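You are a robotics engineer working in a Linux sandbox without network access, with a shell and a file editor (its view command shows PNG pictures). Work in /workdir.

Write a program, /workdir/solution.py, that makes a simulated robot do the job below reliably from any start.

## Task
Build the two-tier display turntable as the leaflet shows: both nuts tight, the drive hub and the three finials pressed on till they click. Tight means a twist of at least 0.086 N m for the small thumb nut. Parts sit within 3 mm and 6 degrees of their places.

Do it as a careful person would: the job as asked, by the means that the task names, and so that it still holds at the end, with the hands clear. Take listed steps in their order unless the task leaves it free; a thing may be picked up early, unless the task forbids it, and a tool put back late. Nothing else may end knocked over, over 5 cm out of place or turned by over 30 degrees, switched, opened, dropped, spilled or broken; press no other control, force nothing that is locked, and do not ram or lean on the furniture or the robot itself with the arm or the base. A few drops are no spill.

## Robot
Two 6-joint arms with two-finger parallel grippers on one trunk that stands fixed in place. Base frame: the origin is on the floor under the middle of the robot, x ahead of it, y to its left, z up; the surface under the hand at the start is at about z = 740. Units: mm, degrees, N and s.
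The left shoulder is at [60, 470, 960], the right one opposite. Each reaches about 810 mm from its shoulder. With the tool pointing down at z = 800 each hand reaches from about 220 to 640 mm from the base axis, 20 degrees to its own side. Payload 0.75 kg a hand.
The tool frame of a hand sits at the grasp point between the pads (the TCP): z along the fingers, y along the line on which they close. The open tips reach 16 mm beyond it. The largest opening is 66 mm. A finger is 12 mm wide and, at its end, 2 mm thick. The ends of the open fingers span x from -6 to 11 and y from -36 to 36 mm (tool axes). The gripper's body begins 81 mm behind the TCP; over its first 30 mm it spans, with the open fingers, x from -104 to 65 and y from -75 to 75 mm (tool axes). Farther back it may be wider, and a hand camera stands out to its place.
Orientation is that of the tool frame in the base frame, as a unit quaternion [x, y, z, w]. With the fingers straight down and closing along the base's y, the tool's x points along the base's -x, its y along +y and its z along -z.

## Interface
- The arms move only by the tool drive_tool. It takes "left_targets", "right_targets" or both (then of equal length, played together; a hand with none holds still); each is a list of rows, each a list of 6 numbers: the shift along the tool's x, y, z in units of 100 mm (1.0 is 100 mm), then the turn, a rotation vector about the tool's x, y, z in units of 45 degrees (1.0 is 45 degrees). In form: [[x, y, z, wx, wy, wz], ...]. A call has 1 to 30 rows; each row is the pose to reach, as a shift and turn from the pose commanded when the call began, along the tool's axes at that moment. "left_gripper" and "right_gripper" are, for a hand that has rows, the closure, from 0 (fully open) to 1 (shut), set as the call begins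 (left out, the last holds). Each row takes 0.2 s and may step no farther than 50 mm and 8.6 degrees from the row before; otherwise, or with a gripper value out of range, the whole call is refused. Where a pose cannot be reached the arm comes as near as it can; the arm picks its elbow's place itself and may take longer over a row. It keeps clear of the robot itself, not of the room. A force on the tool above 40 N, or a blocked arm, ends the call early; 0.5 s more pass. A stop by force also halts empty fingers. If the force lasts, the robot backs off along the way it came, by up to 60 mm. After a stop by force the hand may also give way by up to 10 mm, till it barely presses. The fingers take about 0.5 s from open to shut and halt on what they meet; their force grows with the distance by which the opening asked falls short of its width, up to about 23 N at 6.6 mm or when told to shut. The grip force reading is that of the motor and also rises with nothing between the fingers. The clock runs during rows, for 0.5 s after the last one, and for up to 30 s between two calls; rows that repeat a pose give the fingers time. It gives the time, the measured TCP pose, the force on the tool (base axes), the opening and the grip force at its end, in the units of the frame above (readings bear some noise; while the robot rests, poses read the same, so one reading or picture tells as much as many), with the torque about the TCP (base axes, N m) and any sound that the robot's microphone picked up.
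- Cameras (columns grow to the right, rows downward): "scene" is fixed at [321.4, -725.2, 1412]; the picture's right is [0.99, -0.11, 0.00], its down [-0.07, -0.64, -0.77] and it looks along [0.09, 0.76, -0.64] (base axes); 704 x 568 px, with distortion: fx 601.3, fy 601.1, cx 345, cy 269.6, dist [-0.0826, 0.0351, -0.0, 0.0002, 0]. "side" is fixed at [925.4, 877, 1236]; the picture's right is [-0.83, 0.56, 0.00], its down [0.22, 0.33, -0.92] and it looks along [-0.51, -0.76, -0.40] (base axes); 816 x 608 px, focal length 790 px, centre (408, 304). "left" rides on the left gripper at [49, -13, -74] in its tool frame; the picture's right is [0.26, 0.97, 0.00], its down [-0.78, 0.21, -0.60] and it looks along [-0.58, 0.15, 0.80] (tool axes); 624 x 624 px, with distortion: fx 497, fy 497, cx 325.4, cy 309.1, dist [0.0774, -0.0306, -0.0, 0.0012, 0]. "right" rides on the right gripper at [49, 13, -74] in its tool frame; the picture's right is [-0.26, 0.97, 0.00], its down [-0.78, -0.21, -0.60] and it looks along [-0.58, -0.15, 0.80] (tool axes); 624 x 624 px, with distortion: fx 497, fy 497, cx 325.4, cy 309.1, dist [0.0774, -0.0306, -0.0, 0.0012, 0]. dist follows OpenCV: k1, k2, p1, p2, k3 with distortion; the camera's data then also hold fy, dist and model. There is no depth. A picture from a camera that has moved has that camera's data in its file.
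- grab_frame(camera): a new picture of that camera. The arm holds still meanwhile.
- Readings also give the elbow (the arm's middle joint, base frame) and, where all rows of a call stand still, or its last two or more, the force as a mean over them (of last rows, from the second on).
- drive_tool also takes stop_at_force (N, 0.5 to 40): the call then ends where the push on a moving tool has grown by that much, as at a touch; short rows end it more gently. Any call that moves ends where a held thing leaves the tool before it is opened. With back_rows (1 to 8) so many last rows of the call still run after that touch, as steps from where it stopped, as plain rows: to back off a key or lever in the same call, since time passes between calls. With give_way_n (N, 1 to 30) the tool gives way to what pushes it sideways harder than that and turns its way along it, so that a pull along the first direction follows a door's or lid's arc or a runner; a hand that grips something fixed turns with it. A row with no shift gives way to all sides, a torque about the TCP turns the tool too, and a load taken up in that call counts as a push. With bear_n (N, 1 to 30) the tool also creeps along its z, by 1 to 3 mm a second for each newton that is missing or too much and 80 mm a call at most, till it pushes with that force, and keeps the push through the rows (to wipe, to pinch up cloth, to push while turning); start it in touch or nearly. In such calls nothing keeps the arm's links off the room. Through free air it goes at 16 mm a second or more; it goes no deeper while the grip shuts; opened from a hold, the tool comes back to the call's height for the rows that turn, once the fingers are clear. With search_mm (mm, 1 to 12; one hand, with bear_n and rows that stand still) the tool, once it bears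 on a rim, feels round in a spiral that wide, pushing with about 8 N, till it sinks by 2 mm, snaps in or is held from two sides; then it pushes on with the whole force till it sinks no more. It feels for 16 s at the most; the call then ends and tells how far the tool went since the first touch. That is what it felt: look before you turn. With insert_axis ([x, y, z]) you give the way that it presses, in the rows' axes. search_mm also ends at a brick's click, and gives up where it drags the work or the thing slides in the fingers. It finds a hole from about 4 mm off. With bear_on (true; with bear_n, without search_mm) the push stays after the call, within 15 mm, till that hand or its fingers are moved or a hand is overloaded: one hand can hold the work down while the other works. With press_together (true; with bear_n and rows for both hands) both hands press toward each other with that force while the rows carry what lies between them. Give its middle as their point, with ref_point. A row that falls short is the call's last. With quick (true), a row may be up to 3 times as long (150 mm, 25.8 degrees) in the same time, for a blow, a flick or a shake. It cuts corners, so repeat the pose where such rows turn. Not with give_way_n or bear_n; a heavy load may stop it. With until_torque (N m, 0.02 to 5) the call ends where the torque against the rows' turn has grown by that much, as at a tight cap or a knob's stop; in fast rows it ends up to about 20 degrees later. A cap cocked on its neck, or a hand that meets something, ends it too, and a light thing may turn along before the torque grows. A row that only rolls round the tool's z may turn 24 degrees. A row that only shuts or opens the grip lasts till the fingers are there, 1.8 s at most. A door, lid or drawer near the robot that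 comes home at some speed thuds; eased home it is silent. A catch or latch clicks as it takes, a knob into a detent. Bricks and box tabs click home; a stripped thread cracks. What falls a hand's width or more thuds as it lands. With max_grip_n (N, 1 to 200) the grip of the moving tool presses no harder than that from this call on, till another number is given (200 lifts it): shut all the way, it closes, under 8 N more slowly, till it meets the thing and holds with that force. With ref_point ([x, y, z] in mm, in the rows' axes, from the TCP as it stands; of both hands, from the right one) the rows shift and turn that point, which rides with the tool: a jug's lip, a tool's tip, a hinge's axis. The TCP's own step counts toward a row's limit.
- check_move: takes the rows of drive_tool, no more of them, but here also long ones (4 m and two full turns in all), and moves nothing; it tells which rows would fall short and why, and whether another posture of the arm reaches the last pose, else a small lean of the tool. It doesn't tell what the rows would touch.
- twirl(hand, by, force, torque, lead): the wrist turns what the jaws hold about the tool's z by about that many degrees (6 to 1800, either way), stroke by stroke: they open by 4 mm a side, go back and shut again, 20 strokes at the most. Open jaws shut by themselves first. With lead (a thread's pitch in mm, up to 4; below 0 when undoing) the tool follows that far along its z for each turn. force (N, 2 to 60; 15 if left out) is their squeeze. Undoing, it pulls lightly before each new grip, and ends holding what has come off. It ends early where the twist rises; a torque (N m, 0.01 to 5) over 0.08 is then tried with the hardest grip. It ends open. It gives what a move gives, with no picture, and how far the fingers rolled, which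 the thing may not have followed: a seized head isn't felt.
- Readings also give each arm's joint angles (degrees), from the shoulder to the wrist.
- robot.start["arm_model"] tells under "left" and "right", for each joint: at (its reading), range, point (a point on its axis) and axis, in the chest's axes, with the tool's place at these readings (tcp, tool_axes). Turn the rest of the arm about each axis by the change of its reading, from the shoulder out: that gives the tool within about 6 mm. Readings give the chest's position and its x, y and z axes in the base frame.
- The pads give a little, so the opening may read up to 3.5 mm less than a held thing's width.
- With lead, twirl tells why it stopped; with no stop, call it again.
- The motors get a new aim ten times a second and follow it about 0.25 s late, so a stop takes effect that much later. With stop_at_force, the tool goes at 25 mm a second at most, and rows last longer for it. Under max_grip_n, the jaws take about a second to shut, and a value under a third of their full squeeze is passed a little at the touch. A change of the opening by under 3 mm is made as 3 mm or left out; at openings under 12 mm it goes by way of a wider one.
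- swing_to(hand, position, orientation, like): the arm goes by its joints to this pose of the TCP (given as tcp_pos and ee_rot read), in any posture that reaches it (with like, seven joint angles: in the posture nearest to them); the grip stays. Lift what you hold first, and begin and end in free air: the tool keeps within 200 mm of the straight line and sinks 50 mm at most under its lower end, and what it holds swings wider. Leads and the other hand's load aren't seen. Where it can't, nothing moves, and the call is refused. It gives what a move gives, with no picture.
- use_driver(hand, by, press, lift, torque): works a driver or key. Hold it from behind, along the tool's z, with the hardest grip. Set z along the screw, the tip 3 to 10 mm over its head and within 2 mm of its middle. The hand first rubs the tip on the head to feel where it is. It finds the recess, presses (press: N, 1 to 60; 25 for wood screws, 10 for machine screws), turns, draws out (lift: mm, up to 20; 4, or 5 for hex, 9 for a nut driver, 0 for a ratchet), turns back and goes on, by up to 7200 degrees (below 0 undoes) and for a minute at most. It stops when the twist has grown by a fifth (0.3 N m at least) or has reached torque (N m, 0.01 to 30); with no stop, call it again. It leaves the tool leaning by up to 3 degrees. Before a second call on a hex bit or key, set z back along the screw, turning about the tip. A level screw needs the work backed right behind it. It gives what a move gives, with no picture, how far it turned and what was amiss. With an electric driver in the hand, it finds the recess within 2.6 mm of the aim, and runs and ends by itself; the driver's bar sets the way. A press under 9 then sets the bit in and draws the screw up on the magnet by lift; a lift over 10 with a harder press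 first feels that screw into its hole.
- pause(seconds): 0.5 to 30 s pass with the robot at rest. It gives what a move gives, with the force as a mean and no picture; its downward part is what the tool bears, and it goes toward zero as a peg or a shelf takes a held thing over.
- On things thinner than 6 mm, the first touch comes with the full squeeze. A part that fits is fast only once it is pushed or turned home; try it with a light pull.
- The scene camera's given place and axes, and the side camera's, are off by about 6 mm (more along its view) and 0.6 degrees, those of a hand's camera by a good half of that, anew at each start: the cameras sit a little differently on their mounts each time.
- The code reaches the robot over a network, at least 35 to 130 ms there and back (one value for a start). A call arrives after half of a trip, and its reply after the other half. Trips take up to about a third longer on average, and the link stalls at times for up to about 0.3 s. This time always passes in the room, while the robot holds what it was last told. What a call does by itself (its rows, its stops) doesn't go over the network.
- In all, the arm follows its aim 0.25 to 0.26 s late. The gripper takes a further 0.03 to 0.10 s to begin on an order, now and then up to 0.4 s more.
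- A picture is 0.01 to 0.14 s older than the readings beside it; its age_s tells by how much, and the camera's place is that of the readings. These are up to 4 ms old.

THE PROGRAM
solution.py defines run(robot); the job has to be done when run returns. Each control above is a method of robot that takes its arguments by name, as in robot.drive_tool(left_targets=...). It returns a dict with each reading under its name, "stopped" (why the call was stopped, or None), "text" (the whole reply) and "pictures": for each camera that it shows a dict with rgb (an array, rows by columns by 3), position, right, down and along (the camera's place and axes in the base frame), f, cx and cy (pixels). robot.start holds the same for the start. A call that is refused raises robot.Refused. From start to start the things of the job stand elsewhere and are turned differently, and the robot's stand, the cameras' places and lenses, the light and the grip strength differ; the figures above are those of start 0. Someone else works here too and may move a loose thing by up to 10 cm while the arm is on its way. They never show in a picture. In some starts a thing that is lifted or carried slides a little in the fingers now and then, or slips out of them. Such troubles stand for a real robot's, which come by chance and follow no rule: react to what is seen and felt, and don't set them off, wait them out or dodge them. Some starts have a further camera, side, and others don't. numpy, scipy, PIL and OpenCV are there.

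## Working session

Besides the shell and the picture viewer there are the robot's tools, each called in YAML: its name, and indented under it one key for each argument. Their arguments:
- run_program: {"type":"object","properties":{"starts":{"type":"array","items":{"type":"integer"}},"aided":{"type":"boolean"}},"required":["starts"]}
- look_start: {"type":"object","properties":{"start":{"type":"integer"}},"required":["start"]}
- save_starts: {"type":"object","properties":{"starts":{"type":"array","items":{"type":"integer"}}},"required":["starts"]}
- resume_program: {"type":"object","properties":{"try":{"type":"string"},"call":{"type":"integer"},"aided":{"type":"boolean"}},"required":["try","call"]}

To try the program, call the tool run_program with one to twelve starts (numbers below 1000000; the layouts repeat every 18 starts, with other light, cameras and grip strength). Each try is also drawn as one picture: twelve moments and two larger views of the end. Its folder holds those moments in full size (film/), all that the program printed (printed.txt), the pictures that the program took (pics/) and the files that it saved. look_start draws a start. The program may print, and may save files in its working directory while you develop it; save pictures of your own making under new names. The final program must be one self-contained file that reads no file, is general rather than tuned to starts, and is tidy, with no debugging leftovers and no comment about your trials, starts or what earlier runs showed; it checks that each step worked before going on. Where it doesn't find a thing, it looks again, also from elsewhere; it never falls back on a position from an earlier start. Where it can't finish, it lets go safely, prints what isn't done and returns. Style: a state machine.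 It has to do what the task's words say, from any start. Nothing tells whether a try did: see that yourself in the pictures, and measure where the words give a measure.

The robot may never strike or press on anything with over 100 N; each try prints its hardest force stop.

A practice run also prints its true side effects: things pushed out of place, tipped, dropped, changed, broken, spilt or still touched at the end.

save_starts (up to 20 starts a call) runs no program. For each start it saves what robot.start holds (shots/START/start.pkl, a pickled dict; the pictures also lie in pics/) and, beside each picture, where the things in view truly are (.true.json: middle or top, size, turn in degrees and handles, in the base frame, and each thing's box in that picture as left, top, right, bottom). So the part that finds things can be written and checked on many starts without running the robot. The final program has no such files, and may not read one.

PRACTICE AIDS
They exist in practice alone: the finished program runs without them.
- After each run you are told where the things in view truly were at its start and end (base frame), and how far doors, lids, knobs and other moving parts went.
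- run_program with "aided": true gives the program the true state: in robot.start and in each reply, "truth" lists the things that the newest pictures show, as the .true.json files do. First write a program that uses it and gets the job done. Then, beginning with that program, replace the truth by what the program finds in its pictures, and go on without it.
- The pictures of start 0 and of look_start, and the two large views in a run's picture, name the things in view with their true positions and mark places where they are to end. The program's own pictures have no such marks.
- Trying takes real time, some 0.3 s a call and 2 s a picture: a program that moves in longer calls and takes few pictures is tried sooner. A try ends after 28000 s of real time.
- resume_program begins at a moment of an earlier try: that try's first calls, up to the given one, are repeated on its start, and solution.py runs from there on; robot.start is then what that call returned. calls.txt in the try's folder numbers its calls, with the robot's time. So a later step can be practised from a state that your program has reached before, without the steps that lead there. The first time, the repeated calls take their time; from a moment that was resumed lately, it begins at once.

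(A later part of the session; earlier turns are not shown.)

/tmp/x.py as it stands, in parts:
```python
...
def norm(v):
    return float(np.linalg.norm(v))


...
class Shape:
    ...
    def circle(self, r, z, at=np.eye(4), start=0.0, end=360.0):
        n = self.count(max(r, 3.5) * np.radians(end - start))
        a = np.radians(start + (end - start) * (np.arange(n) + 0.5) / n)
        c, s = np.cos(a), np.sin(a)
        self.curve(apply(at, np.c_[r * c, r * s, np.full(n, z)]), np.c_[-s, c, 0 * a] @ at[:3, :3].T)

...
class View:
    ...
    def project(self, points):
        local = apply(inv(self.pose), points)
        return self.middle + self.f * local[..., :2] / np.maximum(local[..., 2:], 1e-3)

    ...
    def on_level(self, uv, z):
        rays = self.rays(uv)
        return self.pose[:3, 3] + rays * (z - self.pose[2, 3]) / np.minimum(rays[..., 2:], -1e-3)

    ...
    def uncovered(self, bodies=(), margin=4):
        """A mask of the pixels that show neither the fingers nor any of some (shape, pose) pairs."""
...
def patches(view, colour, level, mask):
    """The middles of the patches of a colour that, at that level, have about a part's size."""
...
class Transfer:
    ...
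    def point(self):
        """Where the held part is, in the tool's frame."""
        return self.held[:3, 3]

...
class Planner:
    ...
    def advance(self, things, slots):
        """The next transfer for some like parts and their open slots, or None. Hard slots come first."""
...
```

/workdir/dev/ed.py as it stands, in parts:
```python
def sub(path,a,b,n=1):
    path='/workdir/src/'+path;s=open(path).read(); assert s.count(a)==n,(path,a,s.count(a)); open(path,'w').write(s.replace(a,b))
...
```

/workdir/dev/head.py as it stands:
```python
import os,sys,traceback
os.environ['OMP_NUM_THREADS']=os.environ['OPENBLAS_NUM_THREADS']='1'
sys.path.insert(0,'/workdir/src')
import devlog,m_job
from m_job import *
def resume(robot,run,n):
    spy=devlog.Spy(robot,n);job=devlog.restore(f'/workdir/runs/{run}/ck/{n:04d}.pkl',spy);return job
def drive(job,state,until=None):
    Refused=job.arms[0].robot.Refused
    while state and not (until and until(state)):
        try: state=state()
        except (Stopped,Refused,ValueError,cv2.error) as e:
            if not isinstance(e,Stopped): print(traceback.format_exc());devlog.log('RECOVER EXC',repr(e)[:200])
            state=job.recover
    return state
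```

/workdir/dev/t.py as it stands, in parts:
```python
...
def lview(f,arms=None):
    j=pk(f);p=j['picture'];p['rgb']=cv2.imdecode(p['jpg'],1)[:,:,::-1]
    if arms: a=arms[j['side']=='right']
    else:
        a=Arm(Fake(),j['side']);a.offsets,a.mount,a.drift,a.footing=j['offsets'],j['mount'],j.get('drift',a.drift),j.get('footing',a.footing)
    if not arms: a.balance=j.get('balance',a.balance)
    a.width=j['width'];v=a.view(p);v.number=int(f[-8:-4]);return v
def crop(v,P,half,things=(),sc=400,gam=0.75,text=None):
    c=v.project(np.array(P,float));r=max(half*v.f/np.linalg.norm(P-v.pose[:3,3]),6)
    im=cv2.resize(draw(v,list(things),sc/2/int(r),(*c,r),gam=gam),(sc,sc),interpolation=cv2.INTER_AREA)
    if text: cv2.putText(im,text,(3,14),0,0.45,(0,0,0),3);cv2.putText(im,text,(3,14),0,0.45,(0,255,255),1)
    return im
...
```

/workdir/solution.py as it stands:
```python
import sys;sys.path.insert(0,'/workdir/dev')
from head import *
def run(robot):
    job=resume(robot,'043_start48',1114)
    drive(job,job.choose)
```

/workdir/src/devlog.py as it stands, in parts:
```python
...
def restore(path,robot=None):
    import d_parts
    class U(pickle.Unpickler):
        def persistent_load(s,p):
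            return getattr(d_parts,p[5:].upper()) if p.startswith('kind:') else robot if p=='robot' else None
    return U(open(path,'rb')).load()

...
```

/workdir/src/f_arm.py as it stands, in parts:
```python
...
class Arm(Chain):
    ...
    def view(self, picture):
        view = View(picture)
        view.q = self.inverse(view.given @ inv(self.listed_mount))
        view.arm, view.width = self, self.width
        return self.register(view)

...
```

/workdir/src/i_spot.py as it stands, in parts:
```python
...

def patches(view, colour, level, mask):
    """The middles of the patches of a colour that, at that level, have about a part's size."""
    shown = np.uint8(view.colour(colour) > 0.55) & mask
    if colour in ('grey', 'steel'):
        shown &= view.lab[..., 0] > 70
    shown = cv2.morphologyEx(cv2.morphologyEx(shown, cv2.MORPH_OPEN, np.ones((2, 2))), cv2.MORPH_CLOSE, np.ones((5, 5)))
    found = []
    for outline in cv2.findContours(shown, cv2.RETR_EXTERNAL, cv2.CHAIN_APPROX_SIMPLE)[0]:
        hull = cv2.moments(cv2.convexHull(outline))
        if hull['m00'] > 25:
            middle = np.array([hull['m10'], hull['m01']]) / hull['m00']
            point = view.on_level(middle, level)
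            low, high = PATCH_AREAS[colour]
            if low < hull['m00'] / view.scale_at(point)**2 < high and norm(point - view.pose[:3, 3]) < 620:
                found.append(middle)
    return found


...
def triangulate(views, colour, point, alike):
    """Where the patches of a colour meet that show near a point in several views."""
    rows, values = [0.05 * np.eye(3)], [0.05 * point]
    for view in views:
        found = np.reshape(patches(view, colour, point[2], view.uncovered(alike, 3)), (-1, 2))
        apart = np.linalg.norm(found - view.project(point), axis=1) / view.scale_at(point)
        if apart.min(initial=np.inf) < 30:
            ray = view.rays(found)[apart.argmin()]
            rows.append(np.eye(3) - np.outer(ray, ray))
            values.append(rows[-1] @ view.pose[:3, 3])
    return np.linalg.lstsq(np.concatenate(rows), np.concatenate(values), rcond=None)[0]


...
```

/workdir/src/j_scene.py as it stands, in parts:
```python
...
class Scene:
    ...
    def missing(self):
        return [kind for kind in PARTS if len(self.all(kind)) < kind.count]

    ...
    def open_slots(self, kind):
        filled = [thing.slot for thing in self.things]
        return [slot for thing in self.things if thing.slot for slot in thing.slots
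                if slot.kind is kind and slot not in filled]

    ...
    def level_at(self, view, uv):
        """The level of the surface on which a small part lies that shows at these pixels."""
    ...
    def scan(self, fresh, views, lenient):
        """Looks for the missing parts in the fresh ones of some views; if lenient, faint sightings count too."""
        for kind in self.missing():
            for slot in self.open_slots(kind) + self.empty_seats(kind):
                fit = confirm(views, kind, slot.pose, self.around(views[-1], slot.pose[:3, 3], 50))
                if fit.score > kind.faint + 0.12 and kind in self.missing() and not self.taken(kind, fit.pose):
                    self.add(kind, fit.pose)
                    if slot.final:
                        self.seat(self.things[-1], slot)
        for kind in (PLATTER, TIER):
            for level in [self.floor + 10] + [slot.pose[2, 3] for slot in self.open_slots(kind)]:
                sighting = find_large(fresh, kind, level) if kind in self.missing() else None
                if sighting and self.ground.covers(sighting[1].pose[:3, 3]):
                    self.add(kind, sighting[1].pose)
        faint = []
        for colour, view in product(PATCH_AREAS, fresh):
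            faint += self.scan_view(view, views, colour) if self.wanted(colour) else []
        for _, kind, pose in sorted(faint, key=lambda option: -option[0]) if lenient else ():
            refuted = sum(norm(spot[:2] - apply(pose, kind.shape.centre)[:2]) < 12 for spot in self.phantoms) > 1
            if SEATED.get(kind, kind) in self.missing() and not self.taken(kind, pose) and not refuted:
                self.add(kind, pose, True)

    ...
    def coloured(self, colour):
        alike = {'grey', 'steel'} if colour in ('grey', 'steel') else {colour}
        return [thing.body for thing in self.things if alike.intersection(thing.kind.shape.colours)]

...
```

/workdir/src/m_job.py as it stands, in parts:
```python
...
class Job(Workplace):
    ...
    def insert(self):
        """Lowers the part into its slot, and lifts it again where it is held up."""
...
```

```bash
cd /workdir; cat src/m_job.py
```

```text
from l_work import *  # dev

# ---------------------------------------------------------------------------
# The job, as a state machine
# ---------------------------------------------------------------------------

PATIENCE = 24
# Strokes on a nut in one grip, as an angle and the torque in N m that ends them: to run it down, and to tighten it.
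TIGHT = 0.092
RUN_DOWN, TIGHTEN = [(300, 0.055)], [(28, TIGHT), (28, 0.145), (28, 0.145)]
NUT_GRIP, PITCH = np.array([0.8, 0.0, 13.5]), 0.7
# For pressing a part: the height of a point on its axis, how far from that the finger tips stay, and their opening.
PRESSES = {HUB: (14.64, 0.0, 0), FINIAL: (10.0, 8.45, 6)}
GRIP_PRESS, TIP_PRESS = 20, 31
# Parts that can be knocked out of their slots until another kind of part covers them.
COVERS = {MOTOR: NUT, HUB: PLATTER, BRACKET: PLATTER, ROLLER: PLATTER, PILLAR: TIER, TIER: FINIAL, FINIAL: None}


def press_way(slot):
    """Which way to press. On a finial it leans toward the middle of the tier, so that the platter does not tip."""
    inward = unit((slot.parent.pose - slot.pose)[:3, 3] * [1, 1, 0])
    return 0.1 * (slot.kind is FINIAL) * inward - UP


class Job(Workplace):
    """Each state is a method that returns the next state, or None at the end."""

    def __init__(self, robot):
        super().__init__(robot)
        self.views, self.doubted, self.move, self.thing, self.hint = [], [], None, None, None
        self.planner = Planner(self.scene, self.arms)
        self.progress, self.fruitless, self.searched, self.unsure = 0, 0, False, False

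    @property
    def clicks(self):
        """How many parts were heard to click home, less those heard to pop loose."""
        return sum(arm.clicks for arm in self.arms)

    def survey(self):
        """Looks over the table, and finds where each camera sits from the fingers."""
        for arm in self.arms:
            self.park(arm)
        for arm in self.arms:
            views = list(self.sweep_table(arm, shift(*polar(4 * self.fruitless, 25 * self.fruitless))))
            mounts = sorted((fit_fingers(arm, view) for view in views), key=lambda found: -found[1])
            change = np.median([to_twist(mount @ inv(arm.listed_mount)) for mount, _ in mounts[:5]], axis=0)
            arm.mount = arm.finger_mount = to_pose(change) @ arm.listed_mount
            self.views += [arm.register(view) for view in views]
        return self.calibrate

    def calibrate(self):
        """Finds the errors of the arms from views of the base and the upper tier."""
        found = [find_large(self.views, kind) for kind in (BASE, TIER)]
        if not all(found):
            return self.choose
        base, tier = landmarks = [Thing(kind, fit.pose) for kind, (_, fit) in zip((BASE, TIER), found)]
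        for arm in self.arms[::-1]:
            self.views += self.circle_landmarks(arm, landmarks)
        for reach in (90, 12):
            sightings = sight_landmarks(self.views, landmarks, reach)
            for arm in self.arms:
                arm.balance = mat_balance([sighting for sighting in sightings if sighting[0].arm is arm])
            adjust(self.arms, landmarks, sightings)
            for view in self.views:
                view.arm.register(view)
        base.slot = Slot(BASE, None, base.pose, 0)
        self.scene.things, self.scene.ground = [base, tier], Ground(base.pose)
        return self.take_stock

    def take_stock(self):
        self.scene.scan(self.views, self.views, True)
        self.views = []
        return self.choose

    def choose(self):
        """Takes up the first step of the leaflet that is not done."""
        checkpoint(self)  # dev
        progress = sum(bool(thing.slot) + thing.fast for thing in self.scene.things)
        self.fruitless = 0 if progress > self.progress else self.fruitless + 1
        self.move, self.progress = None, max(progress, self.progress)
        if not self.fruitless:
            self.scene.failures.clear()
        if self.fruitless > PATIENCE:
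            return self.finish
        if not self.scene.things:
            self.fruitless += PATIENCE // 3
            return self.survey
        if any([arm.has_heard('pop') for arm in self.arms]):
            print('A pressed part has popped loose, and is pressed again.')
            self.unsure = True
            for thing in self.scene.placed(FINIAL if self.scene.placed(PLATTER) else HUB):
                thing.fast = False
        if self.unsure:
            return self.inspect
        if self.doubted:
            return self.check
        self.thing = next((thing for thing in self.scene.things if thing.vague), None)
        if self.thing:
            return self.examine
        if self.scene.missing() and not self.searched:
            return self.search
        for kind, *_ in STEPS:
            if kind in self.skip: continue  # dev
            self.thing = next((thing for thing in self.scene.placed(kind) if not thing.fast), None)
            if self.thing:
                return self.screw if kind is NUT else self.press
            slots, loose = self.scene.open_slots(kind), self.scene.loose(kind)
            if slots and not loose:
                self.fruitless += PATIENCE // 2
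                return self.search
            if slots:
                self.move = self.planner.look_ahead(kind) or self.planner.advance(loose, slots)
                if self.move is None:
                    log('NO PLAN', kind.name)  # dev
                    self.fruitless += PATIENCE // 4
                    self.thing = loose[self.fruitless % len(loose)]
                    return self.examine
                return self.preview if kind in (HUB, PLATTER, TIER) and self.move.slot.final else self.approach
        return self.finish
    skip = ()  # dev

    def lose(self, thing):
        """Takes a part as missing, to be looked for near where it last was."""
        log('LOSE', thing.kind.name, thing.centre.round())  # dev
        self.scene.forget(thing)
        self.doubted = [other for other in self.doubted if other in self.scene.things]
        self.hint, self.searched = thing.centre, False

    def search(self):
        """Looks for the missing parts."""
        for series in self.search_rounds(self.hint):
            views = []
            for view in series:
                views.append(view)
                self.scene.scan([view], views, False)
                if not self.scene.missing():
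                    break
            if self.scene.missing() and views:
                self.scene.scan(views, views, True)
            if not self.scene.missing():
                break
        self.hint, self.searched = None, True
        return self.choose

    def examine(self):
        """Looks closely, from several sides, at a part that lies oddly, showed faintly, or could not be taken."""
        thing, self.thing.vague = self.thing, False
        views = list(self.views_of(thing, False))
        if thing.kind in (PLATTER, TIER):
            seen = any([self.scene.relocate(view, thing) for view in views])
        else:
            seen = self.scene.study(views, thing)
        if not seen:
            self.scene.phantoms.append(thing.centre)
            self.lose(thing)
        return self.choose

    def preview(self):
        """Looks at a slot from where the hand will be, as the part in the hand will hide it."""
        move, parent = self.move, self.move.slot.parent
        goal = best_goal(move.arm, move, inv(move.grasp.pose), self.scene.heights(move.thing))
        if goal is not None:
            self.travel(move.arm, shift(z=move.slot.entry + 20) @ goal @ move.grasp.pose, FULL_OPENING)
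            view = move.arm.look()
            self.scene.anchor(view, parent)
            if parent.kind is not PLATTER:
                self.scene.verify(view, parent)
        return self.approach

    def approach(self):
        """Hovers over the part and comes down to it, looking whether it still lies as planned."""
        move, arm, thing = self.move, self.move.arm, self.move.thing
        opening = widest_opening(self.scene.heights(thing), move.tool, move.grasp.width)
        self.travel(arm, move.tool @ shift(z=-HOVER), opening)
        along = move.tool[:3, 2]
        above = min(apply(move.tool, TIP) @ along - (apply(thing.pose, thing.kind.shape.corners) @ along).min() + 5, 24)
        for stops in ((HOVER - 10, above), ()):
            expected = thing.pose
            seen = self.scene.relocate(arm.look(), thing)
            distance, angle = thing.kind.miss(thing.pose, expected)
            if not seen:
                self.scene.phantoms.append(thing.centre)
                self.scene.failures.append((arm, move.tool))
                self.lose(thing)
            if not seen or distance > 5 or angle > 8:
                arm.step(move.tool @ shift(z=-HOVER))
                return self.choose
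            move.tool, move.origin.offset = thing.pose @ inv(expected) @ move.tool, thing.pose
            if stops or distance > 1.2:
                arm.approach(move.tool, TIP, along, stops or (above,), 1.2)
        return self.grip

    def grip(self):
        """Shuts the fingers on the part and draws it out of where it lies."""
        move, arm, thing = self.move, self.move.arm, self.move.thing
        along = move.tool[:3, 2]
        if all(arm.creep(move.tool, TIP, along, 8) > 2.5 for _ in range(2)):
            return self.drop_grasp
        log('grip at', np.round(arm.error(move.tool, TIP, along), 2))  # dev
        arm.jaws(0)
        log('gripped', arm.width, move.grasp.width)  # dev
        move.held = shift(y=-apply(inv(arm.pose) @ move.tool, TIP)[1]) @ inv(arm.pose) @ thing.pose
        if not move.holding:
            return self.drop_grasp
        arm.payload = thing.kind.mass
        if thing.kind in SEATS and arm.creep(shift(z=14) @ arm.pose, move.point, UP, 3.5, 7.5) > 4:
            return self.drop_grasp
        arm.shift_by(25 * UP)
        return self.carry

    def drop_grasp(self):
        """Gives up a grasp that does not work, leaving the part where it lies."""
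        log('DROP GRASP')  # dev
        self.scene.failures.append((self.move.arm, self.move.tool))
        self.move.thing.vague = True
        return self.withdraw

    def withdraw(self):
        """Opens the fingers and draws them back."""
        arm, move = self.active, self.move
        arm.payload = 0.0
        if move:
            move.held = None
            arm.relax()
            arm.jaws(widest_opening(self.scene.heights(move.thing), arm.pose, move.grasp.width))
        arm.shift_by(-arm.pose[:3, 2] * HOVER)
        return self.choose

    def carry(self):
        """Takes the held part to above its slot, or back where it came from if it won't go there."""
        move, arm, thing = self.move, self.move.arm, self.move.thing
        heights = self.scene.heights(thing)
        move.goal = best_goal(arm, move, move.held, heights) if move.tries < 4 else None
        if move.goal is None and move.slot is not move.origin:
            log('PUT BACK', move.tries)  # dev
            move.slot, move.tries = move.origin, 0
            self.scene.failures.append((arm, move.tool))
            return self.carry
        if move.goal is None:
            thing.pose = shift(*(move.slot.pose - arm.pose @ move.held)[:2, 3]) @ arm.pose @ move.held
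            move.goal = shift(z=self.scene.floor - thing.bottom) @ thing.pose
            move.slot.offset = move.goal
        self.travel(arm, shift(z=move.slot.entry + 16) @ move.target, carried=move)
        return self.aim

    def aim(self):
        """Looks at the held part and its slot, and lines them up."""
        move, arm, thing = self.move, self.move.arm, self.move.thing
        for stops in ((11, 5), (2,)):
            view, expected = arm.look(), move.held
            fit = fit_held(view, thing.kind, view.tool @ expected)
            if not move.holding:
                return self.recover
            if fit.score > 0.3:
                move.held = inv(view.tool) @ thing.kind.nearest(fit.pose, view.tool @ expected)
            log('held', round(fit.score, 2), to_twist(move.held @ inv(expected)))  # dev
            thing.pose = view.tool @ move.held
            adrift = self.scene.anchor(view, move.slot.parent, thing) is False
            if adrift and move.slot.final and not self.scene.failures:
                move.tries, self.unsure = 4, True
                return self.carry
            move.goal = thing.kind.nearest(move.slot.pose, move.goal)
            cramped = move.slot.final and arm.room(shift(z=move.slot.entry) @ move.target) < -1
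            if cramped or thing.kind.miss(move.held, expected)[1] > 6:
                move.tries += 0.5
                return self.carry
            tolerance = 0.7 if stops == (2,) and move.slot.entry else 2.5
            arm.approach(self.dithered(), move.point, -UP, move.slot.entry + np.array(stops), tolerance)
        return self.insert

    def dithered(self):
        """The target of the move; after the second try, a little to one side of it."""
        tries = self.move.tries
        return shift(*polar(0.9 * (tries >= 2), 100 * self.fruitless + 180 * tries)) @ self.move.target

    def insert(self):
        """Lowers the part into its slot, and lifts it again where it is held up."""
        move, arm, kind = self.move, self.move.arm, self.move.thing.kind
        rest, force = 4.5 * (kind is NUT and move.slot.final) - 0.8, 7.5 if move.slot.final else 2.5
        left = rest + arm.creep(shift(z=rest) @ self.dithered(), move.point, -UP, 3.5, force)
        log('inserted', np.round(arm.error(move.target, move.point, -UP), 2))  # dev
        entered = left < move.slot.entry - 3
        if entered and kind in PRESSES:
            move.thing.fast = arm.press(move.target, move.point, press_way(move.slot), GRIP_PRESS)
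            return self.release
        if left < move.slot.leeway or not move.slot.entry or move.tries >= (2 if entered else 5):
            return self.release
        log('BLOCKED', round(left, 1))  # dev
        show(arm.look(), [(kind.shape, arm.pose @ move.held)], 'blocked')  # dev
        move.tries += 1
        arm.creep(shift(z=move.slot.entry + 2) @ move.target, move.point, UP, 4, 7.5)
        arm.step(shift(z=move.slot.entry + 16) @ move.target)
        return self.aim if move.tries < 4 else self.carry

    def release(self):
        """Lets go of the part."""
        move, thing = self.move, self.move.thing
        thing.pose = move.arm.pose @ move.held
        if move.slot.final:
            thing.slot, thing.pose = move.slot, shift(*(move.slot.pose - thing.pose)[:2, 3]) @ thing.pose
            self.doubted.append(thing)
            self.unsure |= thing.kind in (ROLLER, PILLAR, FINIAL) and not self.scene.open_slots(thing.kind)
        self.withdraw()
        return self.check if move.slot.final else self.choose

    def check(self):
        """Looks closely whether a part is in its slot. One that stands proud of it counts as loose again."""
        thing, seen = self.doubted[-1], None
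        large = thing.kind in (PLATTER, TIER)
        for view in self.views_of(thing, self.move and not large):
            self.scene.anchor(view, thing.slot.parent, thing)
            expected = thing.pose
            if self.scene.gauge(view, thing, thing.slot) or large and self.scene.relocate(view, thing):
                if self.scene.seat(thing, thing.slot):
                    self.doubted.pop()
                    return self.choose
                seen, thing.pose = thing.pose, expected
        log('NOT SEATED', seen is not None)  # dev
        if seen is None or thing.kind in STANDS_PROUD or self.scene.bears(thing):
            self.unsure = True
            self.lose(thing)
        else:
            thing.pose, thing.slot, thing.fast = seen, None, False
            self.doubted = [other for other in self.doubted if other.slot]
        return self.choose

    def inspect(self):
        """Looks over the build from several sides: it may have been pushed, or parts knocked out of it."""
        scene, self.unsure = self.scene, False
        roots = scene.placed(BASE) + scene.placed(PLATTER)
        unseen = [thing for kind, cover in COVERS.items() if not scene.placed(cover) for thing in scene.placed(kind)]
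        for view in self.look_around(np.mean([thing.centre for thing in unseen + roots], axis=0), 230, 3):
            if all([scene.anchor(view, root) for root in roots]):
                unseen = [thing for thing in unseen if not scene.verify(view, thing)]
                if not unseen:
                    break
        self.doubted += [thing for thing in unseen if thing not in self.doubted]
        return self.choose

    def views_of(self, thing, from_here):
        if from_here:
            yield self.active.look()
        yield from self.look_around(thing.centre, 130 + 1.2 * thing.kind.shape.radius, 3)

    def screw(self):
        """Runs a nut down its stud until it is seated and has withstood the twist in three more grips.

        Pads that slip roll off the nut sideways, so the hand grips anew when it has strayed.
        """
        nut, stalls = self.thing, 0
        arm, tool = stance(self.arms, nut.centre, NUT_GRIP, [-150], 24, self.scene.heights(nut))
        self.travel(arm, tool @ shift(z=-HOVER), 26)
        for grips in range(20):
            height = max(nut.pose[2, 3] - nut.slot.pose[2, 3], 0)
            if grips % 3 == 0 and not self.scene.anchor(arm.look(), nut.slot.parent, nut):
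                self.unsure = True
                break
            nut.pose = shift(z=height) @ nut.slot.pose
            tool = shift(*(nut.centre - apply(tool, NUT_GRIP))) @ tool
            if not grips:
                arm.approach(tool, NUT_GRIP, tool[:3, 2], (HOVER - 10, 14), 1.2)
            arm.settle(tool, NUT_GRIP, 1.0)
            arm.jaws(0)
            if arm.width < 10:
                self.lose(nut)
                break
            start, gripped = arm.q[5], arm.pose
            stalled = [arm.twist(*stroke) for stroke in (TIGHTEN if stalls else RUN_DOWN)
                       if arm.error(gripped, NUT_GRIP, UP)[1] < 2]
            stalls = stalls + 1 if any(stalled) else 0
            nut.pose = shift(z=-PITCH * abs(arm.q[5] - start) / 360) @ nut.pose
            log('stroke', grips, round(height, 2), stalls > 0, stalls, arm.width, round(abs(arm.q[5] - start)), ''.join('-S'[s] for s in stalled), arm.reply[arm.side + '_grip_force'])  # dev
            arm.jaws(24)
            if stalls == 4:
                return self.check_nut
            arm.roll(-150)
        return self.withdraw

    def check_nut(self):
        """Looks whether a nut that withstands the twist is down on the motor's ear."""
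        nut, heights = self.thing, []
        self.withdraw()
        for view in self.views_of(nut, True):
            self.scene.anchor(view, nut.slot.parent, nut)
            if self.scene.gauge(view, nut, nut.slot):
                heights.append(nut.pose[2, 3] - nut.slot.pose[2, 3])
            if heights and min(heights) < 1.5:
                nut.pose, nut.fast = nut.slot.pose, True
                break
        return self.choose

    def press(self):
        """Presses a part home with the finger tips.

        One that is down and does not yield is home already if a click was heard that no other part accounts for.
        """
        thing = self.thing
        height, reach, opening = PRESSES[thing.kind]
        tip, heights = TIP + reach * UP, self.scene.heights(thing)
        arm, tool = stance(self.arms, apply(thing.pose, height * UP), tip, [-90, 90], opening, heights)
        self.travel(arm, shift(z=30) @ tool, opening)
        view = arm.look()
        self.scene.anchor(view, thing.slot.parent, thing)
        if not self.scene.verify(view, thing):
            self.doubted.append(thing)
            return self.choose
        tool = shift(*(apply(thing.pose, height * UP) - apply(tool, tip))) @ tool
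        arm.approach(tool, tip, -UP, (20, 9, 3), 0.7)
        arm.creep(shift(z=-1.5) @ tool, tip, -UP, 3)
        down = (thing.pose - thing.slot.pose)[2, 3] < 0.8 and self.fruitless > 0
        spare_click = self.clicks > sum(other.fast for other in self.scene.things if other.kind in PRESSES)
        thing.fast = arm.press(tool, tip, press_way(thing.slot), TIP_PRESS) or down and spare_click
        self.unsure = not thing.fast
        arm.relax()
        arm.shift_by(30 * UP)
        self.doubted.append(thing)
        return self.choose

    def recover(self):
        """Goes on after a move was cut short or a part was lost."""
        arm, move = self.active, self.move
        log('RECOVER')  # dev
        self.fruitless, self.unsure = self.fruitless + 1, True
        if self.fruitless > 1.5 * PATIENCE:
            return self.report
        if arm is None:
            return self.choose
        arm.relax()
        if move is None or move.held is None:
            return self.drop_grasp if move else self.withdraw
        arm.jaws(0)
        move.thing.pose = arm.pose @ move.held
        if not move.holding:
            self.lose(move.thing)
            return self.withdraw
        if norm((move.thing.pose - move.origin.pose)[:3, 3]) < 8 or move.slot is move.origin and move.tries >= 2:
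            return self.drop_grasp
        move.tries += 1
        arm.shift_by(15 * UP)
        return self.carry

    def finish(self):
        """Takes the hands clear of the work."""
        if self.active:
            self.park(self.active)
        return self.report

    def report(self):
        left = {kind: kind.count - sum(thing.fast for thing in self.scene.all(kind)) for kind, *_ in STEPS}
        for kind in filter(left.get, left):
            print(f'Not done: {left[kind]} of {kind.count} {kind.name} parts are not in place and fast.')
        if not any(left.values()):
            print(f'Done: all parts are in place, both nuts withstood {TIGHT} N m, and {self.clicks} parts clicked.')


def run(robot):
    job = Job(robot)
    state = job.survey
    while state:
        try:
            state = state()
        except (Stopped, robot.Refused, ValueError, cv2.error) as trouble:
            print(f'{state.__name__} was cut short: {trouble}')
            state = job.recover
```

```bash
cd /workdir; export OMP_NUM_THREADS=1; grep -v -E "^\s*[0-9]+ (drive|swing|grab|pause)" runs/044_start48/log.txt | cut -c1-220 | head -70; cat > dev/x1.py <<'E'
from t import *
job=devlog.restore('runs/044_start48/ck/1128.pkl')
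sc=job.scene
print(job.hint, sc.floor)
P=np.array([531,159,895.])
ims=[]
for f in sorted(glob.glob('runs/044_start48/views/*.pkl'))[:18]:
    v=lview(f,job.arms)
    m=v.uncovered(sc.coloured('brass'),3)
    uv=v.project(P)
    ps=patches(v,'brass',sc.floor+30,m); ps2=patches(v,'brass',895,m)
    print(v.number,uv.round(),[p.round() for p in ps if norm(p-uv)<60],[p.round() for p in ps2 if norm(p-uv)<60], sc.level_at(v,uv))
    ims.append(crop(v,P,40,sc=300,text=str(v.number)))
cv2.imwrite('/tmp/a.png',np.vstack([np.hstack(ims[i:i+6]) for i in (0,6,12)]))
E
PYTHONPATH=dev python dev/x1.py
```

```text
[1116 1508s 3r] anchor base 0.62 743 [-0.16 -0.56  0.05  0.02 -0.02  0.09]
[1116 1508s 4r]    yaw 0.04 165 -13.5 68.8 0.68
[1116 1508s 4r] anchor platter 0.75 584 [ -0.17   0.07   0.64   0.06   0.17 -13.82]
[1116 1508s 4r] gauge finial 0.79 24 [-0.18 -0.12  0.14] [-0.07 -0.28 -0.  ]
[1116 1508s 4r] gauge finial 0.02 45 [ 0.05 -0.03 -0.77] [-0.    0.09 -0.  ]
[1116 1508s 4r] gauge finial 0.77 43 [0.02 0.06 0.35] [-0.21  0.02 -0.  ]
[1118 1514s 9r] anchor base 0.69 780 [-0.13  0.24  0.13  0.02 -0.06  0.01]
[1118 1514s 9r] anchor platter 0.64 640 [ 0.3   0.14  0.54  0.13  0.03 -0.1 ]
[1118 1514s 9r] gauge finial 0.01 75 [0.01 0.08 2.63] [-0.1  -0.03  0.  ]
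[1120 1519s 14r] anchor base 0.7 745 [ 0.19  0.28 -0.04 -0.03  0.09  0.04]
[1120 1519s 14r] anchor platter 0.73 634 [-0.05 -0.14  0.46 -0.    0.11  0.62]
[1120 1519s 14r] gauge finial 0.01 57 [-0.01 -0.01  3.9 ] [0.01 0.01 0.  ]
[1122 1522s 16r] anchor platter 0.74 207 [-0.   -0.49  0.32  0.1   0.23 -0.05]
[1122 1522s 16r] gauge finial 0.02 42 [-0.1  -0.   -0.64] [ 0.08 -0.12 -0.  ]
[1124 1528s 21r] anchor platter 0.7 172 [-0.2  -0.08  0.5   0.15 -0.02 -0.39]
[1124 1528s 22r] gauge finial 0.01 42 [-0.   -0.01 -0.47] [ 0.05  0.02 -0.  ]
[1126 1533s 25r] anchor platter 0.78 505 [0.16 0.41 0.43 0.08 0.09 0.21]
[1126 1533s 25r] gauge finial 0.01 80 [0.05 0.03 3.35] [-0.05  0.13 -0.  ]
[1126 1533s 25r] NOT SEATED False
[1126 1533s 25r] LOSE finial [537. 170. 890.]
[1128 1535s 28r] anchor base 0.7 796 [ 0.11 -0.78  0.18 -0.1   0.03 -0.11]
[1128 1535s 28r] anchor platter 0.68 674 [-0.09  0.06  0.4   0.11  0.15 -0.13]
[1128 1535s 28r] gauge finial 0.8 44 [-0.16  0.16  0.06] [0.18 0.07 0.  ]
[1128 1535s 28r] gauge finial 0.81 43 [0.04 0.06 0.06] [ 0.01  0.03 -0.  ]Traceback (most recent call last):
  File "/workdir/dev/x1.py", line 1, in <module>
    from t import *
  File "/workdir/dev/t.py", line 3, in <module>
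    from m_job import *
  File "/workdir/src/m_job.py", line 1, in <module>
    from l_work import *  # dev
    ^^^^^^^^^^^^^^^^^^^^
  File "/workdir/src/l_work.py", line 1, in <module>
    from k_plan import *  # dev
    ^^^^^^^^^^^^^^^^^^^^
  File "/workdir/src/k_plan.py", line 1, in <module>
    from j_scene import *  # dev
    ^^^^^^^^^^^^^^^^^^^^^
  File "/workdir/src/j_scene.py", line 1, in <module>
    from i_spot import *  # dev
    ^^^^^^^^^^^^^^^^^^^^
  File "/workdir/src/i_spot.py", line 1, in <module>
    from h_find import *  # dev
    ^^^^^^^^^^^^^^^^^^^^
  File "/workdir/src/h_find.py", line 1, in <module>
    from g_world import *  # dev
    ^^^^^^^^^^^^^^^^^^^^^
  File "/workdir/src/g_world.py", line 1, in <module>
    from f_arm import *  # dev
    ^^^^^^^^^^^^^^^^^^^
  File "/workdir/src/f_arm.py", line 1, in <module>
    from e_chain import *  # dev
    ^^^^^^^^^^^^^^^^^^^^^
  File "/workdir/src/e_chain.py", line 1, in <module>
    from d_parts import *  # dev
    ^^^^^^^^^^^^^^^^^^^^^
  File "/workdir/src/d_parts.py", line 1, in <module>
    from c_view import *  # dev
    ^^^^^^^^^^^^^^^^^^^^
  File "/workdir/src/c_view.py", line 1, in <module>
    from b_shape import *  # dev
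    ^^^^^^^^^^^^^^^^^^^^^
  File "/workdir/src/b_shape.py", line 1, in <module>
    from a_geom import *  # dev
    ^^^^^^^^^^^^^^^^^^^^
  File "/workdir/src/a_geom.py", line 5, in <module>
    import cv2
ModuleNotFoundError: No module named 'cv2'
```

```bash
cd /workdir; export OMP_NUM_THREADS=1; echo $PYTHONPATH; python dev/x1.py
```

```text
[536.95 169.96 890.09] 752.1317133524648
1116 [218. 280.] [array([199., 326.])] [array([199., 326.])] 880.6308098953051
1118 [239. 441.] [] [array([292., 445.])] 880.6047803138227
1120 [447. 413.] [] [] 880.5990740182702
1122 [305. 348.] [] [] 880.6017971319003
1124 [284. 304.] [] [] 880.6130935850472
1126 [361. 287.] [] [] 880.6303265177377
1128 [176. 296.] [] [array([161., 335.])] 880.6346376221298
1130 [782. 412.] [] [] 880.6214237099133
1132 [218. 592.] [] [array([269., 585.])] 743.1317133524648
1134 [422. 706.] [] [] 743.1317133524648
1136 [570. 668.] [] [] 743.1317133524648
1138 [-224.  474.] [] [] 880.6198475302702
1140 [688. 497.] [] [] 880.6143005533789
1142 [979. 580.] [] [] 880.5856497863571
1144 [1820. -805.] [] [] 880.576949689658Traceback (most recent call last):
  File "/workdir/dev/x1.py", line 13, in <module>
    ims.append(crop(v,P,40,sc=300,text=str(v.number)))
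               ~~~~^^^^^^^^^^^^^^^^^^^^^^^^^^^^^^^^^^
  File "/workdir/dev/t.py", line 19, in crop
    im=cv2.resize(draw(v,list(things),sc/2/int(r),(*c,r),gam=gam),(sc,sc),interpolation=cv2.INTER_AREA)
                  ~~~~^^^^^^^^^^^^^^^^^^^^^^^^^^^^^^^^^^^^^^^^^^^
  File "/workdir/dev/d.py", line 13, in draw
    im=cv2.resize(im,None,fx=sc,fy=sc,interpolation=cv2.INTER_CUBIC)
cv2.error: OpenCV(4.12.0) /io/opencv/modules/imgproc/src/resize.cpp:4208: error: (-215:Assertion failed) !ssize.empty() in function 'resize'
```

```bash
cd /workdir; export OMP_NUM_THREADS=1; cat > dev/x1.py <<'E'
from t import *
job=devlog.restore('runs/044_start48/ck/1128.pkl')
sc=job.scene
P=np.array([531,159,895.])
ims=[]
for f in sorted(glob.glob('runs/044_start48/views/*.pkl'))[:12]:
    v=lview(f,job.arms)
    im=np.ascontiguousarray(v.rgb[:,:,::-1]).astype(np.uint8).copy()
    cv2.circle(im,tuple(int(x) for x in v.project(P)),8,(0,0,255),1)
    cv2.putText(im,str(v.number),(5,25),0,1,(0,255,255),2)
    ims.append(cv2.resize(im,(400,400),interpolation=cv2.INTER_AREA))
cv2.imwrite('/tmp/a.png',np.vstack([np.hstack(ims[i:i+4]) for i in (0,4,8)]))
E
python dev/x1.py; cat src/l_work.py
```

```text
from k_plan import *  # dev

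# ---------------------------------------------------------------------------
# Moves that the states share
# ---------------------------------------------------------------------------


class Workplace:
    """The two arms and the table. One arm works while the other one is parked."""

    def __init__(self, robot):
        self.arms = [Arm(robot, 'left'), Arm(robot, 'right')]
        self.scene, self.active = Scene(), None

    def travel(self, arm, pose, opening=None, carried=None):
        if self.active not in (None, arm):
            self.park(self.active)
        self.active = arm
        if arm.aim is arm.q:
            arm.relax()
        load = carried and apply(carried.held, carried.thing.kind.skin)
        heights = self.scene.heights(carried and carried.thing)
        arm.sweep(route(arm, pose, heights, max(arm.width, opening or 0), load), opening, 0.7 if carried else 1.0)

    def park(self, arm):
        self.active = arm
        self.travel(arm, shift(330, -470 * arm.sign, 1010) @ TOOL_DOWN, FULL_OPENING)
        self.active = None

    def look_at(self, arm, target, distance, wanted_slant=25):
        """A view of a point from about that far, or None where the arm can't get one."""
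        heights = self.scene.heights()
        for reach in (distance, 1.2 * distance, 1.5 * distance, 0.8 * distance):
            poses = viewpoints(arm, target, reach, heights)
            if len(poses):
                effort = np.abs(arm.joints(poses) - arm.q).max(1)
                cost = np.abs(slant(arm, poses) - wanted_slant) + 0.15 * effort
                self.travel(arm, poses[cost.argmin()], FULL_OPENING)
                return arm.look()
        return None

    def nearer_arm(self, point):
        return min(self.arms, key=lambda arm: norm(point - arm.shoulder) - 60 * (arm is self.active))

    def sweep_table(self, arm, aside):
        """Views of an arm's half of the table from high up; aside shifts the grid that they look at."""
        for x, y in ((380, 590), (590, 590), (590, 350), (380, 350), (380, 110), (590, 110)):
            view = self.look_at(arm, apply(aside, [x, -y * arm.sign, TABLE_TOP]), 350)
            if view:
                yield view

    def sweep_area(self, arm, columns, rows, distance):
        """Views of a grid of points on an arm's side of the work area."""
        low, high = WORK_AREA + [[0.3 * distance], [-0.3 * distance]]
        for k, y in enumerate(np.linspace(low[1], high[1], rows)):
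            for x in np.linspace(low[0], high[0], columns)[::(-1)**k]:
                point = apply(self.scene.ground.base, [x, y, -PLATE])
                view = self.look_at(arm, point, distance) if point[1] * arm.sign < 0 else None
                if view:
                    yield view

    def look_around(self, point, distance, count):
        """Views of a point from different sides."""
        arm, heights, sides = self.nearer_arm(point), self.scene.heights(), []
        for reach in (distance, 1.3 * distance, 1.7 * distance):
            poses = viewpoints(arm, point, reach, heights)
            while len(poses) > 5 and len(sides) < count:
                axes = poses[:, :3, :3] @ arm.mount[:3, 2]
                cost = np.abs(slant(arm, poses) - 33) + 0.1 * np.abs(arm.joints(poses) - arm.q).max(1)
                best = (cost + sum(np.maximum(250 * (axes @ side) - 170, 0) for side in sides)).argmin()
                sides.append(axes[best])
                self.travel(arm, poses[best], FULL_OPENING)
                yield arm.look()

    def search_rounds(self, hint):
        """Series of views in which to look for missing parts: near a point first, then all over the table."""
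        if hint is not None:
            ring = [self.scene.ground.within(hint + [*polar(85, angle), 0], 40) for angle in range(45, 360, 90)]
            yield self.look_around(self.scene.ground.within(hint, 40) + 10 * UP, 230, 3)
            yield (view for point in ring for view in self.look_around(point, 250, 1))
        for columns, rows, distance in ((2, 5, 320), (3, 6, 250)):
            for arm in sorted(self.arms, key=lambda arm: arm is not self.active):
                yield self.sweep_area(arm, columns, rows, distance)

    def circle_landmarks(self, arm, landmarks):
        """Views of some landmarks from postures that differ as much as can be."""
        heights = self.scene.heights()
        options = [(pose, thing, far) for thing in landmarks for far in (190, 250, 320, 400)
                   for pose in viewpoints(arm, thing.centre, far, heights) if slant(arm, pose) < 58]
        joints = arm.joints(np.array([pose for pose, _, _ in options]))
        worth = np.array([(1 if thing.kind is BASE else 0.6) * 250 / max(far, 250) for _, thing, far in options])
        worth *= (0.5 + 0.5 * ramp(joints[:, 2], 35, 55)) * (np.abs(joints[:, 5]) < 120)
        chosen = [int(worth.argmax())]
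        while len(chosen) < 8:
            apart = np.linalg.norm((joints[:, None] - joints[chosen]) * [3, 2, 1, 2, 1, 1], axis=2)
            chosen.append(int((apart.min(1) * worth).argmax()))
        while chosen:
            k = min(chosen, key=lambda k: np.abs(joints[k] - arm.q).max())
            chosen.remove(k)
            self.travel(arm, options[k][0], FULL_OPENING)
            yield arm.look()
```

View /tmp/a.png

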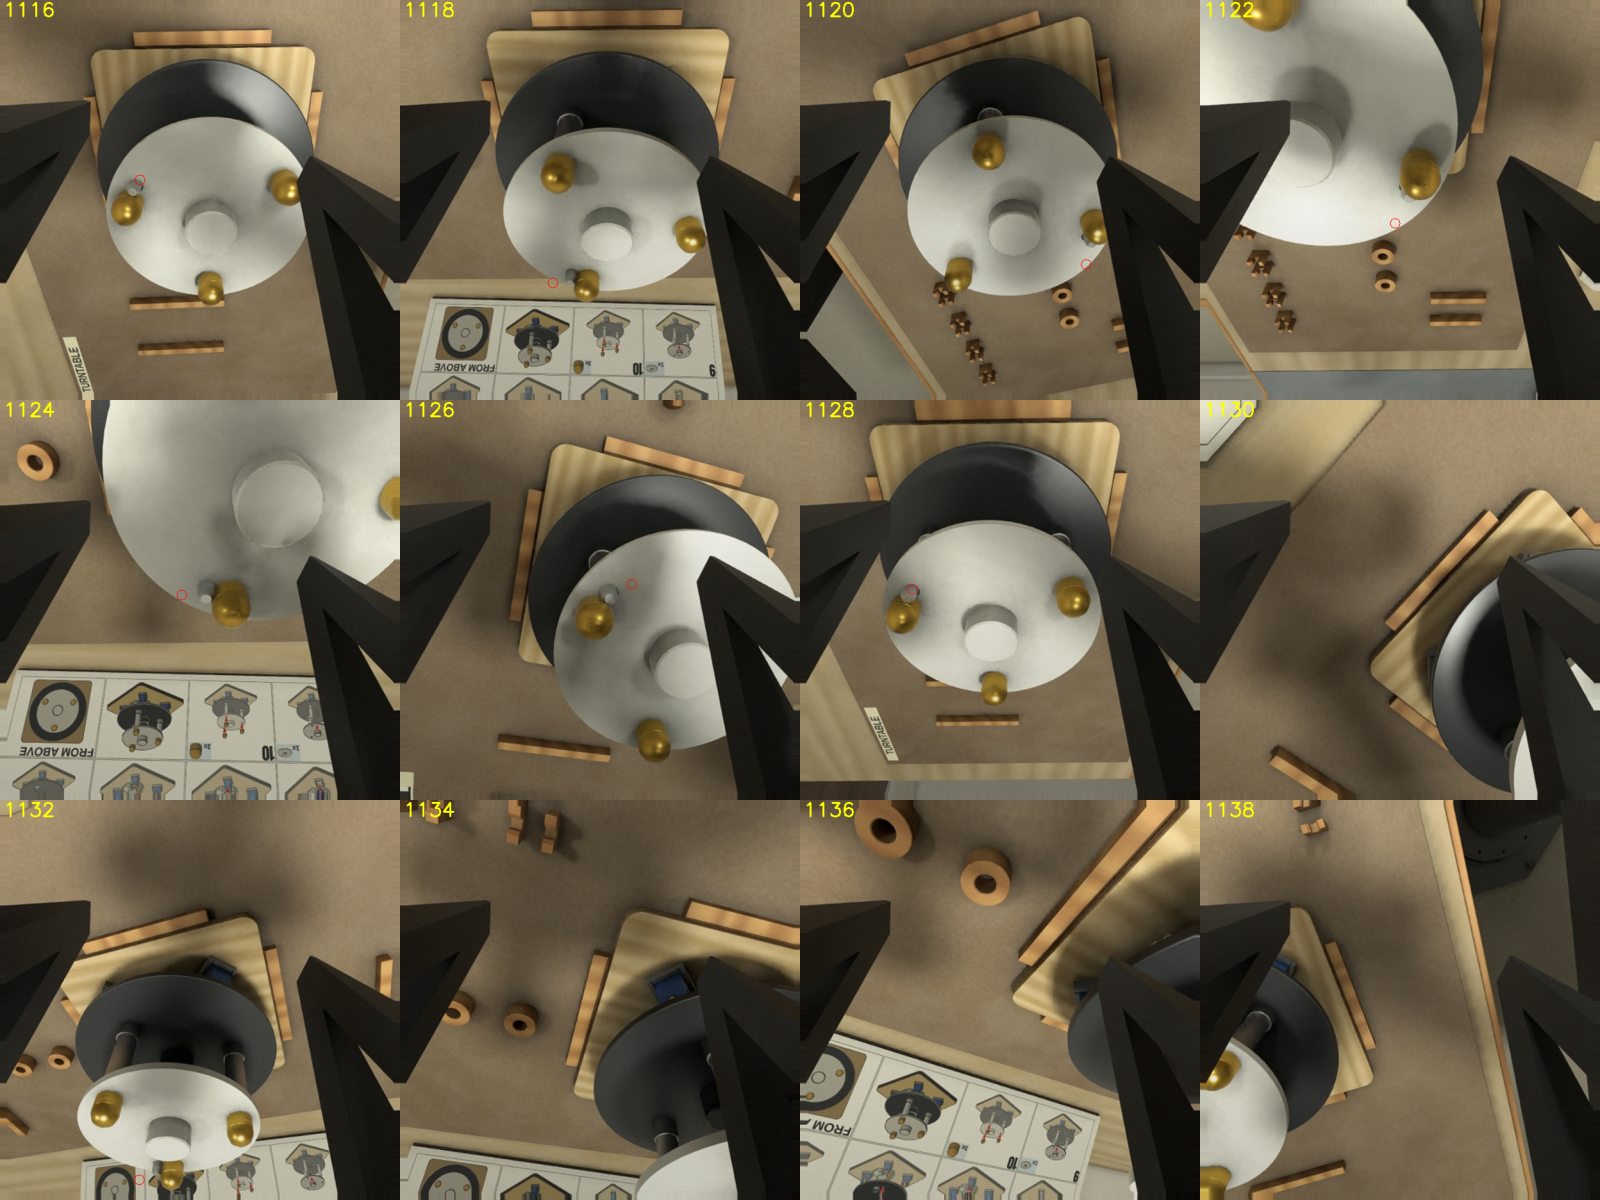

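```bash
cd /workdir; export OMP_NUM_THREADS=1; cat dev/ed.py; grep -n "patches(" src/*.py; grep -n "def within" -A6 src/g_world.py; cat > /tmp/e.py <<'E'
import sys;sys.path.insert(0,'/workdir/dev')
from ed import *
sub('i_spot.py','''def patches(view, colour, level, mask):
    """The middles of the patches of a colour that, at that level, have about a part's size."""''','''def patches(view, colour, level_of, mask):
    """The middles of the patches of a colour that have about a part's size; level_of tells how high one lies."""''')
sub('i_spot.py','point = view.on_level(middle, level)\n','point = view.on_level(middle, level_of(middle))\n')
sub('i_spot.py','patches(view, colour, point[2], view','patches(view, colour, lambda uv: point[2], view')
sub('j_scene.py','''        faint = []
        for uv in patches(view, colour, self.floor + 30, view.uncovered(self.coloured(colour), 3)):
''','''        faint, mask = [], view.uncovered(self.coloured(colour), 3)
        for uv in patches(view, colour, lambda uv: self.level_at(view, uv) + 30, mask):
''')
E
python /tmp/e.py; cat > dev/x1.py <<'E'
from t import *
job=devlog.restore('runs/044_start48/ck/1128.pkl')
sc=job.scene
vs=[]
for f in sorted(glob.glob('runs/044_start48/views/*.pkl'))[7:30]:
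    v=lview(f,job.arms);vs.append(v)
    sc.scan([v],vs,False)
    print(v.number,[k.name for k in sc.missing()])
    if not sc.missing(): break
t=sc.things[-1];print(t.centre,t.vague)
print(job.planner.advance([t],sc.open_slots(FINIAL)))
E
python dev/x1.py
```

```text
def sub(path,a,b,n=1):
    path='/workdir/src/'+path;s=open(path).read(); assert s.count(a)==n,(path,a,s.count(a)); open(path,'w').write(s.replace(a,b))
def between(path,a,b,new):
    path='/workdir/src/'+path;s=open(path).read(); i=s.index(a); j=s.index(b,i) if b else len(s); open(path,'w').write(s[:i]+new+s[j:])
src/i_spot.py:12:def patches(view, colour, level, mask):
src/i_spot.py:111:        found = np.reshape(patches(view, colour, point[2], view.uncovered(alike, 3)), (-1, 2))
src/j_scene.py:135:        for uv in patches(view, colour, self.floor + 30, view.uncovered(self.coloured(colour), 3)):
94:    def within(self, point, margin=0):
95-        """The nearest point of the mat's level that lies so far inside the work area."""
96-        return apply(self.base, [*np.clip(self.local(point), WORK_AREA[0] + margin, WORK_AREA[1] - margin), -PLATE])
97-
98-    def covers(self, point):
99-        return norm((self.within(point) - point)[:2]) < 1
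100-
1130 ['finial']
  patch 1132 [('nut', 0.32, 0.26), ('finial', 0.76, 0.47), ('finial', 0.66, 0.35)] [541. 182. 881.]
found finial VAGUE [541. 182. 891.] [-1.  0. -0.]
1132 []
[540.71 181.72 890.92] True
plan finial [541. 182. 891.] left to [537. 169. 881.] True costs 0.5 0.8 tilt 6
<k_plan.Transfer object at 0x7f1cd661cd70>
```

resume_program:
  try: "043_start48"
  call: 1114

```text
start 48: the program ran to its end; ended at 1598 s after 63 calls; force stops 0; side effects: none; picture: runs/045_start48/film.png
truly, at the start (base frame, mm): green gear motor middle [530.0, -253.0, 764.0], turned 9.0 degrees; roller bracket middle [361.0, 131.0, 766.0], turned -31.0 degrees; orange roller middle [365.0, 35.0, 762.0], turned 170.0 degrees; roller bracket middle [385.0, 360.0, 766.0], turned 101.0 degrees; orange roller middle [365.0, -23.0, 762.0], turned 170.0 degrees; roller bracket middle [324.0, 421.0, 766.0], turned 123.0 degrees; orange roller middle [365.0, -81.0, 762.0], turned 170.0 degrees; roller bracket middle [516.0, 329.0, 766.0], turned -91.0 degrees; orange roller middle [365.0, -139.0, 762.0], turned 170.0 degrees; black platter middle [527.0, 544.0, 766.0], turned -19.0 degrees; pillar middle [505.0, 40.0, 788.0], turned -90.0 degrees; pillar middle [505.0, -10.0, 788.0], turned -90.0 degrees; pillar middle [505.0, -60.0, 788.0], turned -90.0 degrees; white upper tier middle [595.0, -120.0, 771.0], turned -90.0 degrees; small thumb nut middle [579.0, 41.0, 755.0], turned -40.0 degrees; small thumb nut middle [659.0, 168.0, 755.0], turned -170.0 degrees
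truly, at the end (base frame, mm): green gear motor middle [490.0, 165.0, 779.0], turned -90.0 degrees; roller bracket middle [538.0, 143.0, 778.0], turned -45.0 degrees; roller bracket middle [442.0, 239.0, 778.0], turned 135.0 degrees; orange roller middle [441.0, 143.0, 791.0], turned 135.0 degrees; roller bracket middle [441.0, 143.0, 778.0], turned -135.0 degrees; black platter middle [490.0, 190.0, 813.0], turned -121.0 degrees; pillar middle [445.0, 164.0, 848.0], turned -89.0 degrees; pillar middle [491.0, 242.0, 848.0], turned -78.0 degrees; pillar middle [535.0, 163.0, 848.0], turned -90.0 degrees; white upper tier middle [490.0, 190.0, 883.0], turned -1.0 degrees; finial middle [535.0, 163.0, 888.0], turned -133.0 degrees; finial middle [491.0, 242.0, 888.0], turned 58.0 degrees; finial middle [445.0, 164.0, 888.0], turned -56.0 degrees; model lighthouse middle [590.0, -560.0, 866.0], turned -90.0 degrees; teal platter middle [590.0, -560.0, 814.0], turned -90.0 degrees; square plywood base middle [490.0, 191.0, 770.0], turned -90.0 degrees
Done: all parts are in place, both nuts withstood 0.092 N m, and 4 parts clicked.
```

```bash
cd /workdir; export OMP_NUM_THREADS=1; cut -c1-200 runs/045_start48/log.txt | tail -32; rm -rf bak/src_045; cp -r src bak/src_045; cp dev/full.py solution.py; cat solution.py; df -h /workdir | tail -1
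```

```text
[1146 1567s 57r]    creep 0 [4.86 0.68]
[1147 1568s 57r]    creep 0 [-0.16  0.53]
[1147 1568s 57r] grip at [-0.16  0.53]
[1148 1569s 64r] gripped 16.5 17.9
[1153 1574s 76r] held 0.81 [-0.95 -0.16  0.34 -0.19  0.01  0.02]
[1153 1574s 76r]    yaw 0.18 23 0.0 -1.7 0.18
[1153 1574s 76r] anchor platter 0.67 64 [ 0.09 -0.12  0.14  0.   -0.01 -0.24]
[1155 1576s 79r]    step 20.4 [20.49  0.56]
[1156 1577s 79r]    step 14.4 [15.79  0.48]
[1157 1577s 80r] held 0.84 [-0.09 -0.05  0.07 -0.16  0.25  0.01]
[1157 1577s 81r]    yaw 0.05 4 -4.5 -0.7 0.02
[1157 1577s 81r] anchor platter 0.78 43 [ 0.17  0.15  0.26  0.   -0.01 -0.02]
[1158 1578s 82r]    step 11.4 [12.39  0.2 ]
[1159 1579s 83r]    creep 0.0 [8.93 0.66]
[1161 1581s 90r]    creep 0 [2.66 0.98]
[1162 1581s 94r]    creep 0 [1.84 0.99]
[1163 1582s 98r]    creep 0 [1.79 0.91]
[1164 1583s 102r]    creep 2.5 [1.78 0.72]
[1165 1584s 106r]    creep 5.0 [2.1  0.81]
[1166 1585s 110r] REPLY swing_to None ['heard: snap']
[1166 1585s 110r]    creep 7.5 [0.9  0.93]
[1167 1585s 113r]    creep 5.0 [1.05 0.69]
[1168 1586s 117r]    creep 7.5 [0.98 0.42]
[1168 1586s 117r] inserted [0.18 0.42]
[1174 1591s 126r]    yaw 0.0 1 4.5 -0.2 0.0
[1174 1591s 126r] anchor platter 0.9 53 [-0.63  0.17  0.33 -0.02  0.01  0.  ]
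[1174 1591s 126r] gauge finial 0.65 48 [ 0.13 -0.09  0.77] [ 0.39 -0.46  0.  ]
[1176 1594s 128r] anchor base 0.76 761 [-0.16 -0.09  0.44  0.11  0.11  0.11]
[1176 1594s 129r] anchor platter 0.74 654 [ 0.06  0.09  0.32  0.06 -0.02 -0.18]
[1176 1594s 129r] gauge finial 0.73 47 [ 0.17 -0.21  1.12] [-0.35  0.77  0.  ]
[1176 1594s 129r] gauge finial 0.81 23 [-0.04 -0.22  0.2 ] [-0.09 -0.72  0.  ]
[1176 1594s 129r] gauge finial 0.78 43 [ 0.12 -0.06  0.17] [ 0.16  0.13 -0.  ]
import sys;sys.path.insert(0,'/workdir/dev')
from head import *
def run(robot):
    job=Job(devlog.Spy(robot))
    drive(job,job.survey)
/dev/vda        252G   12G   70G  15% /
```

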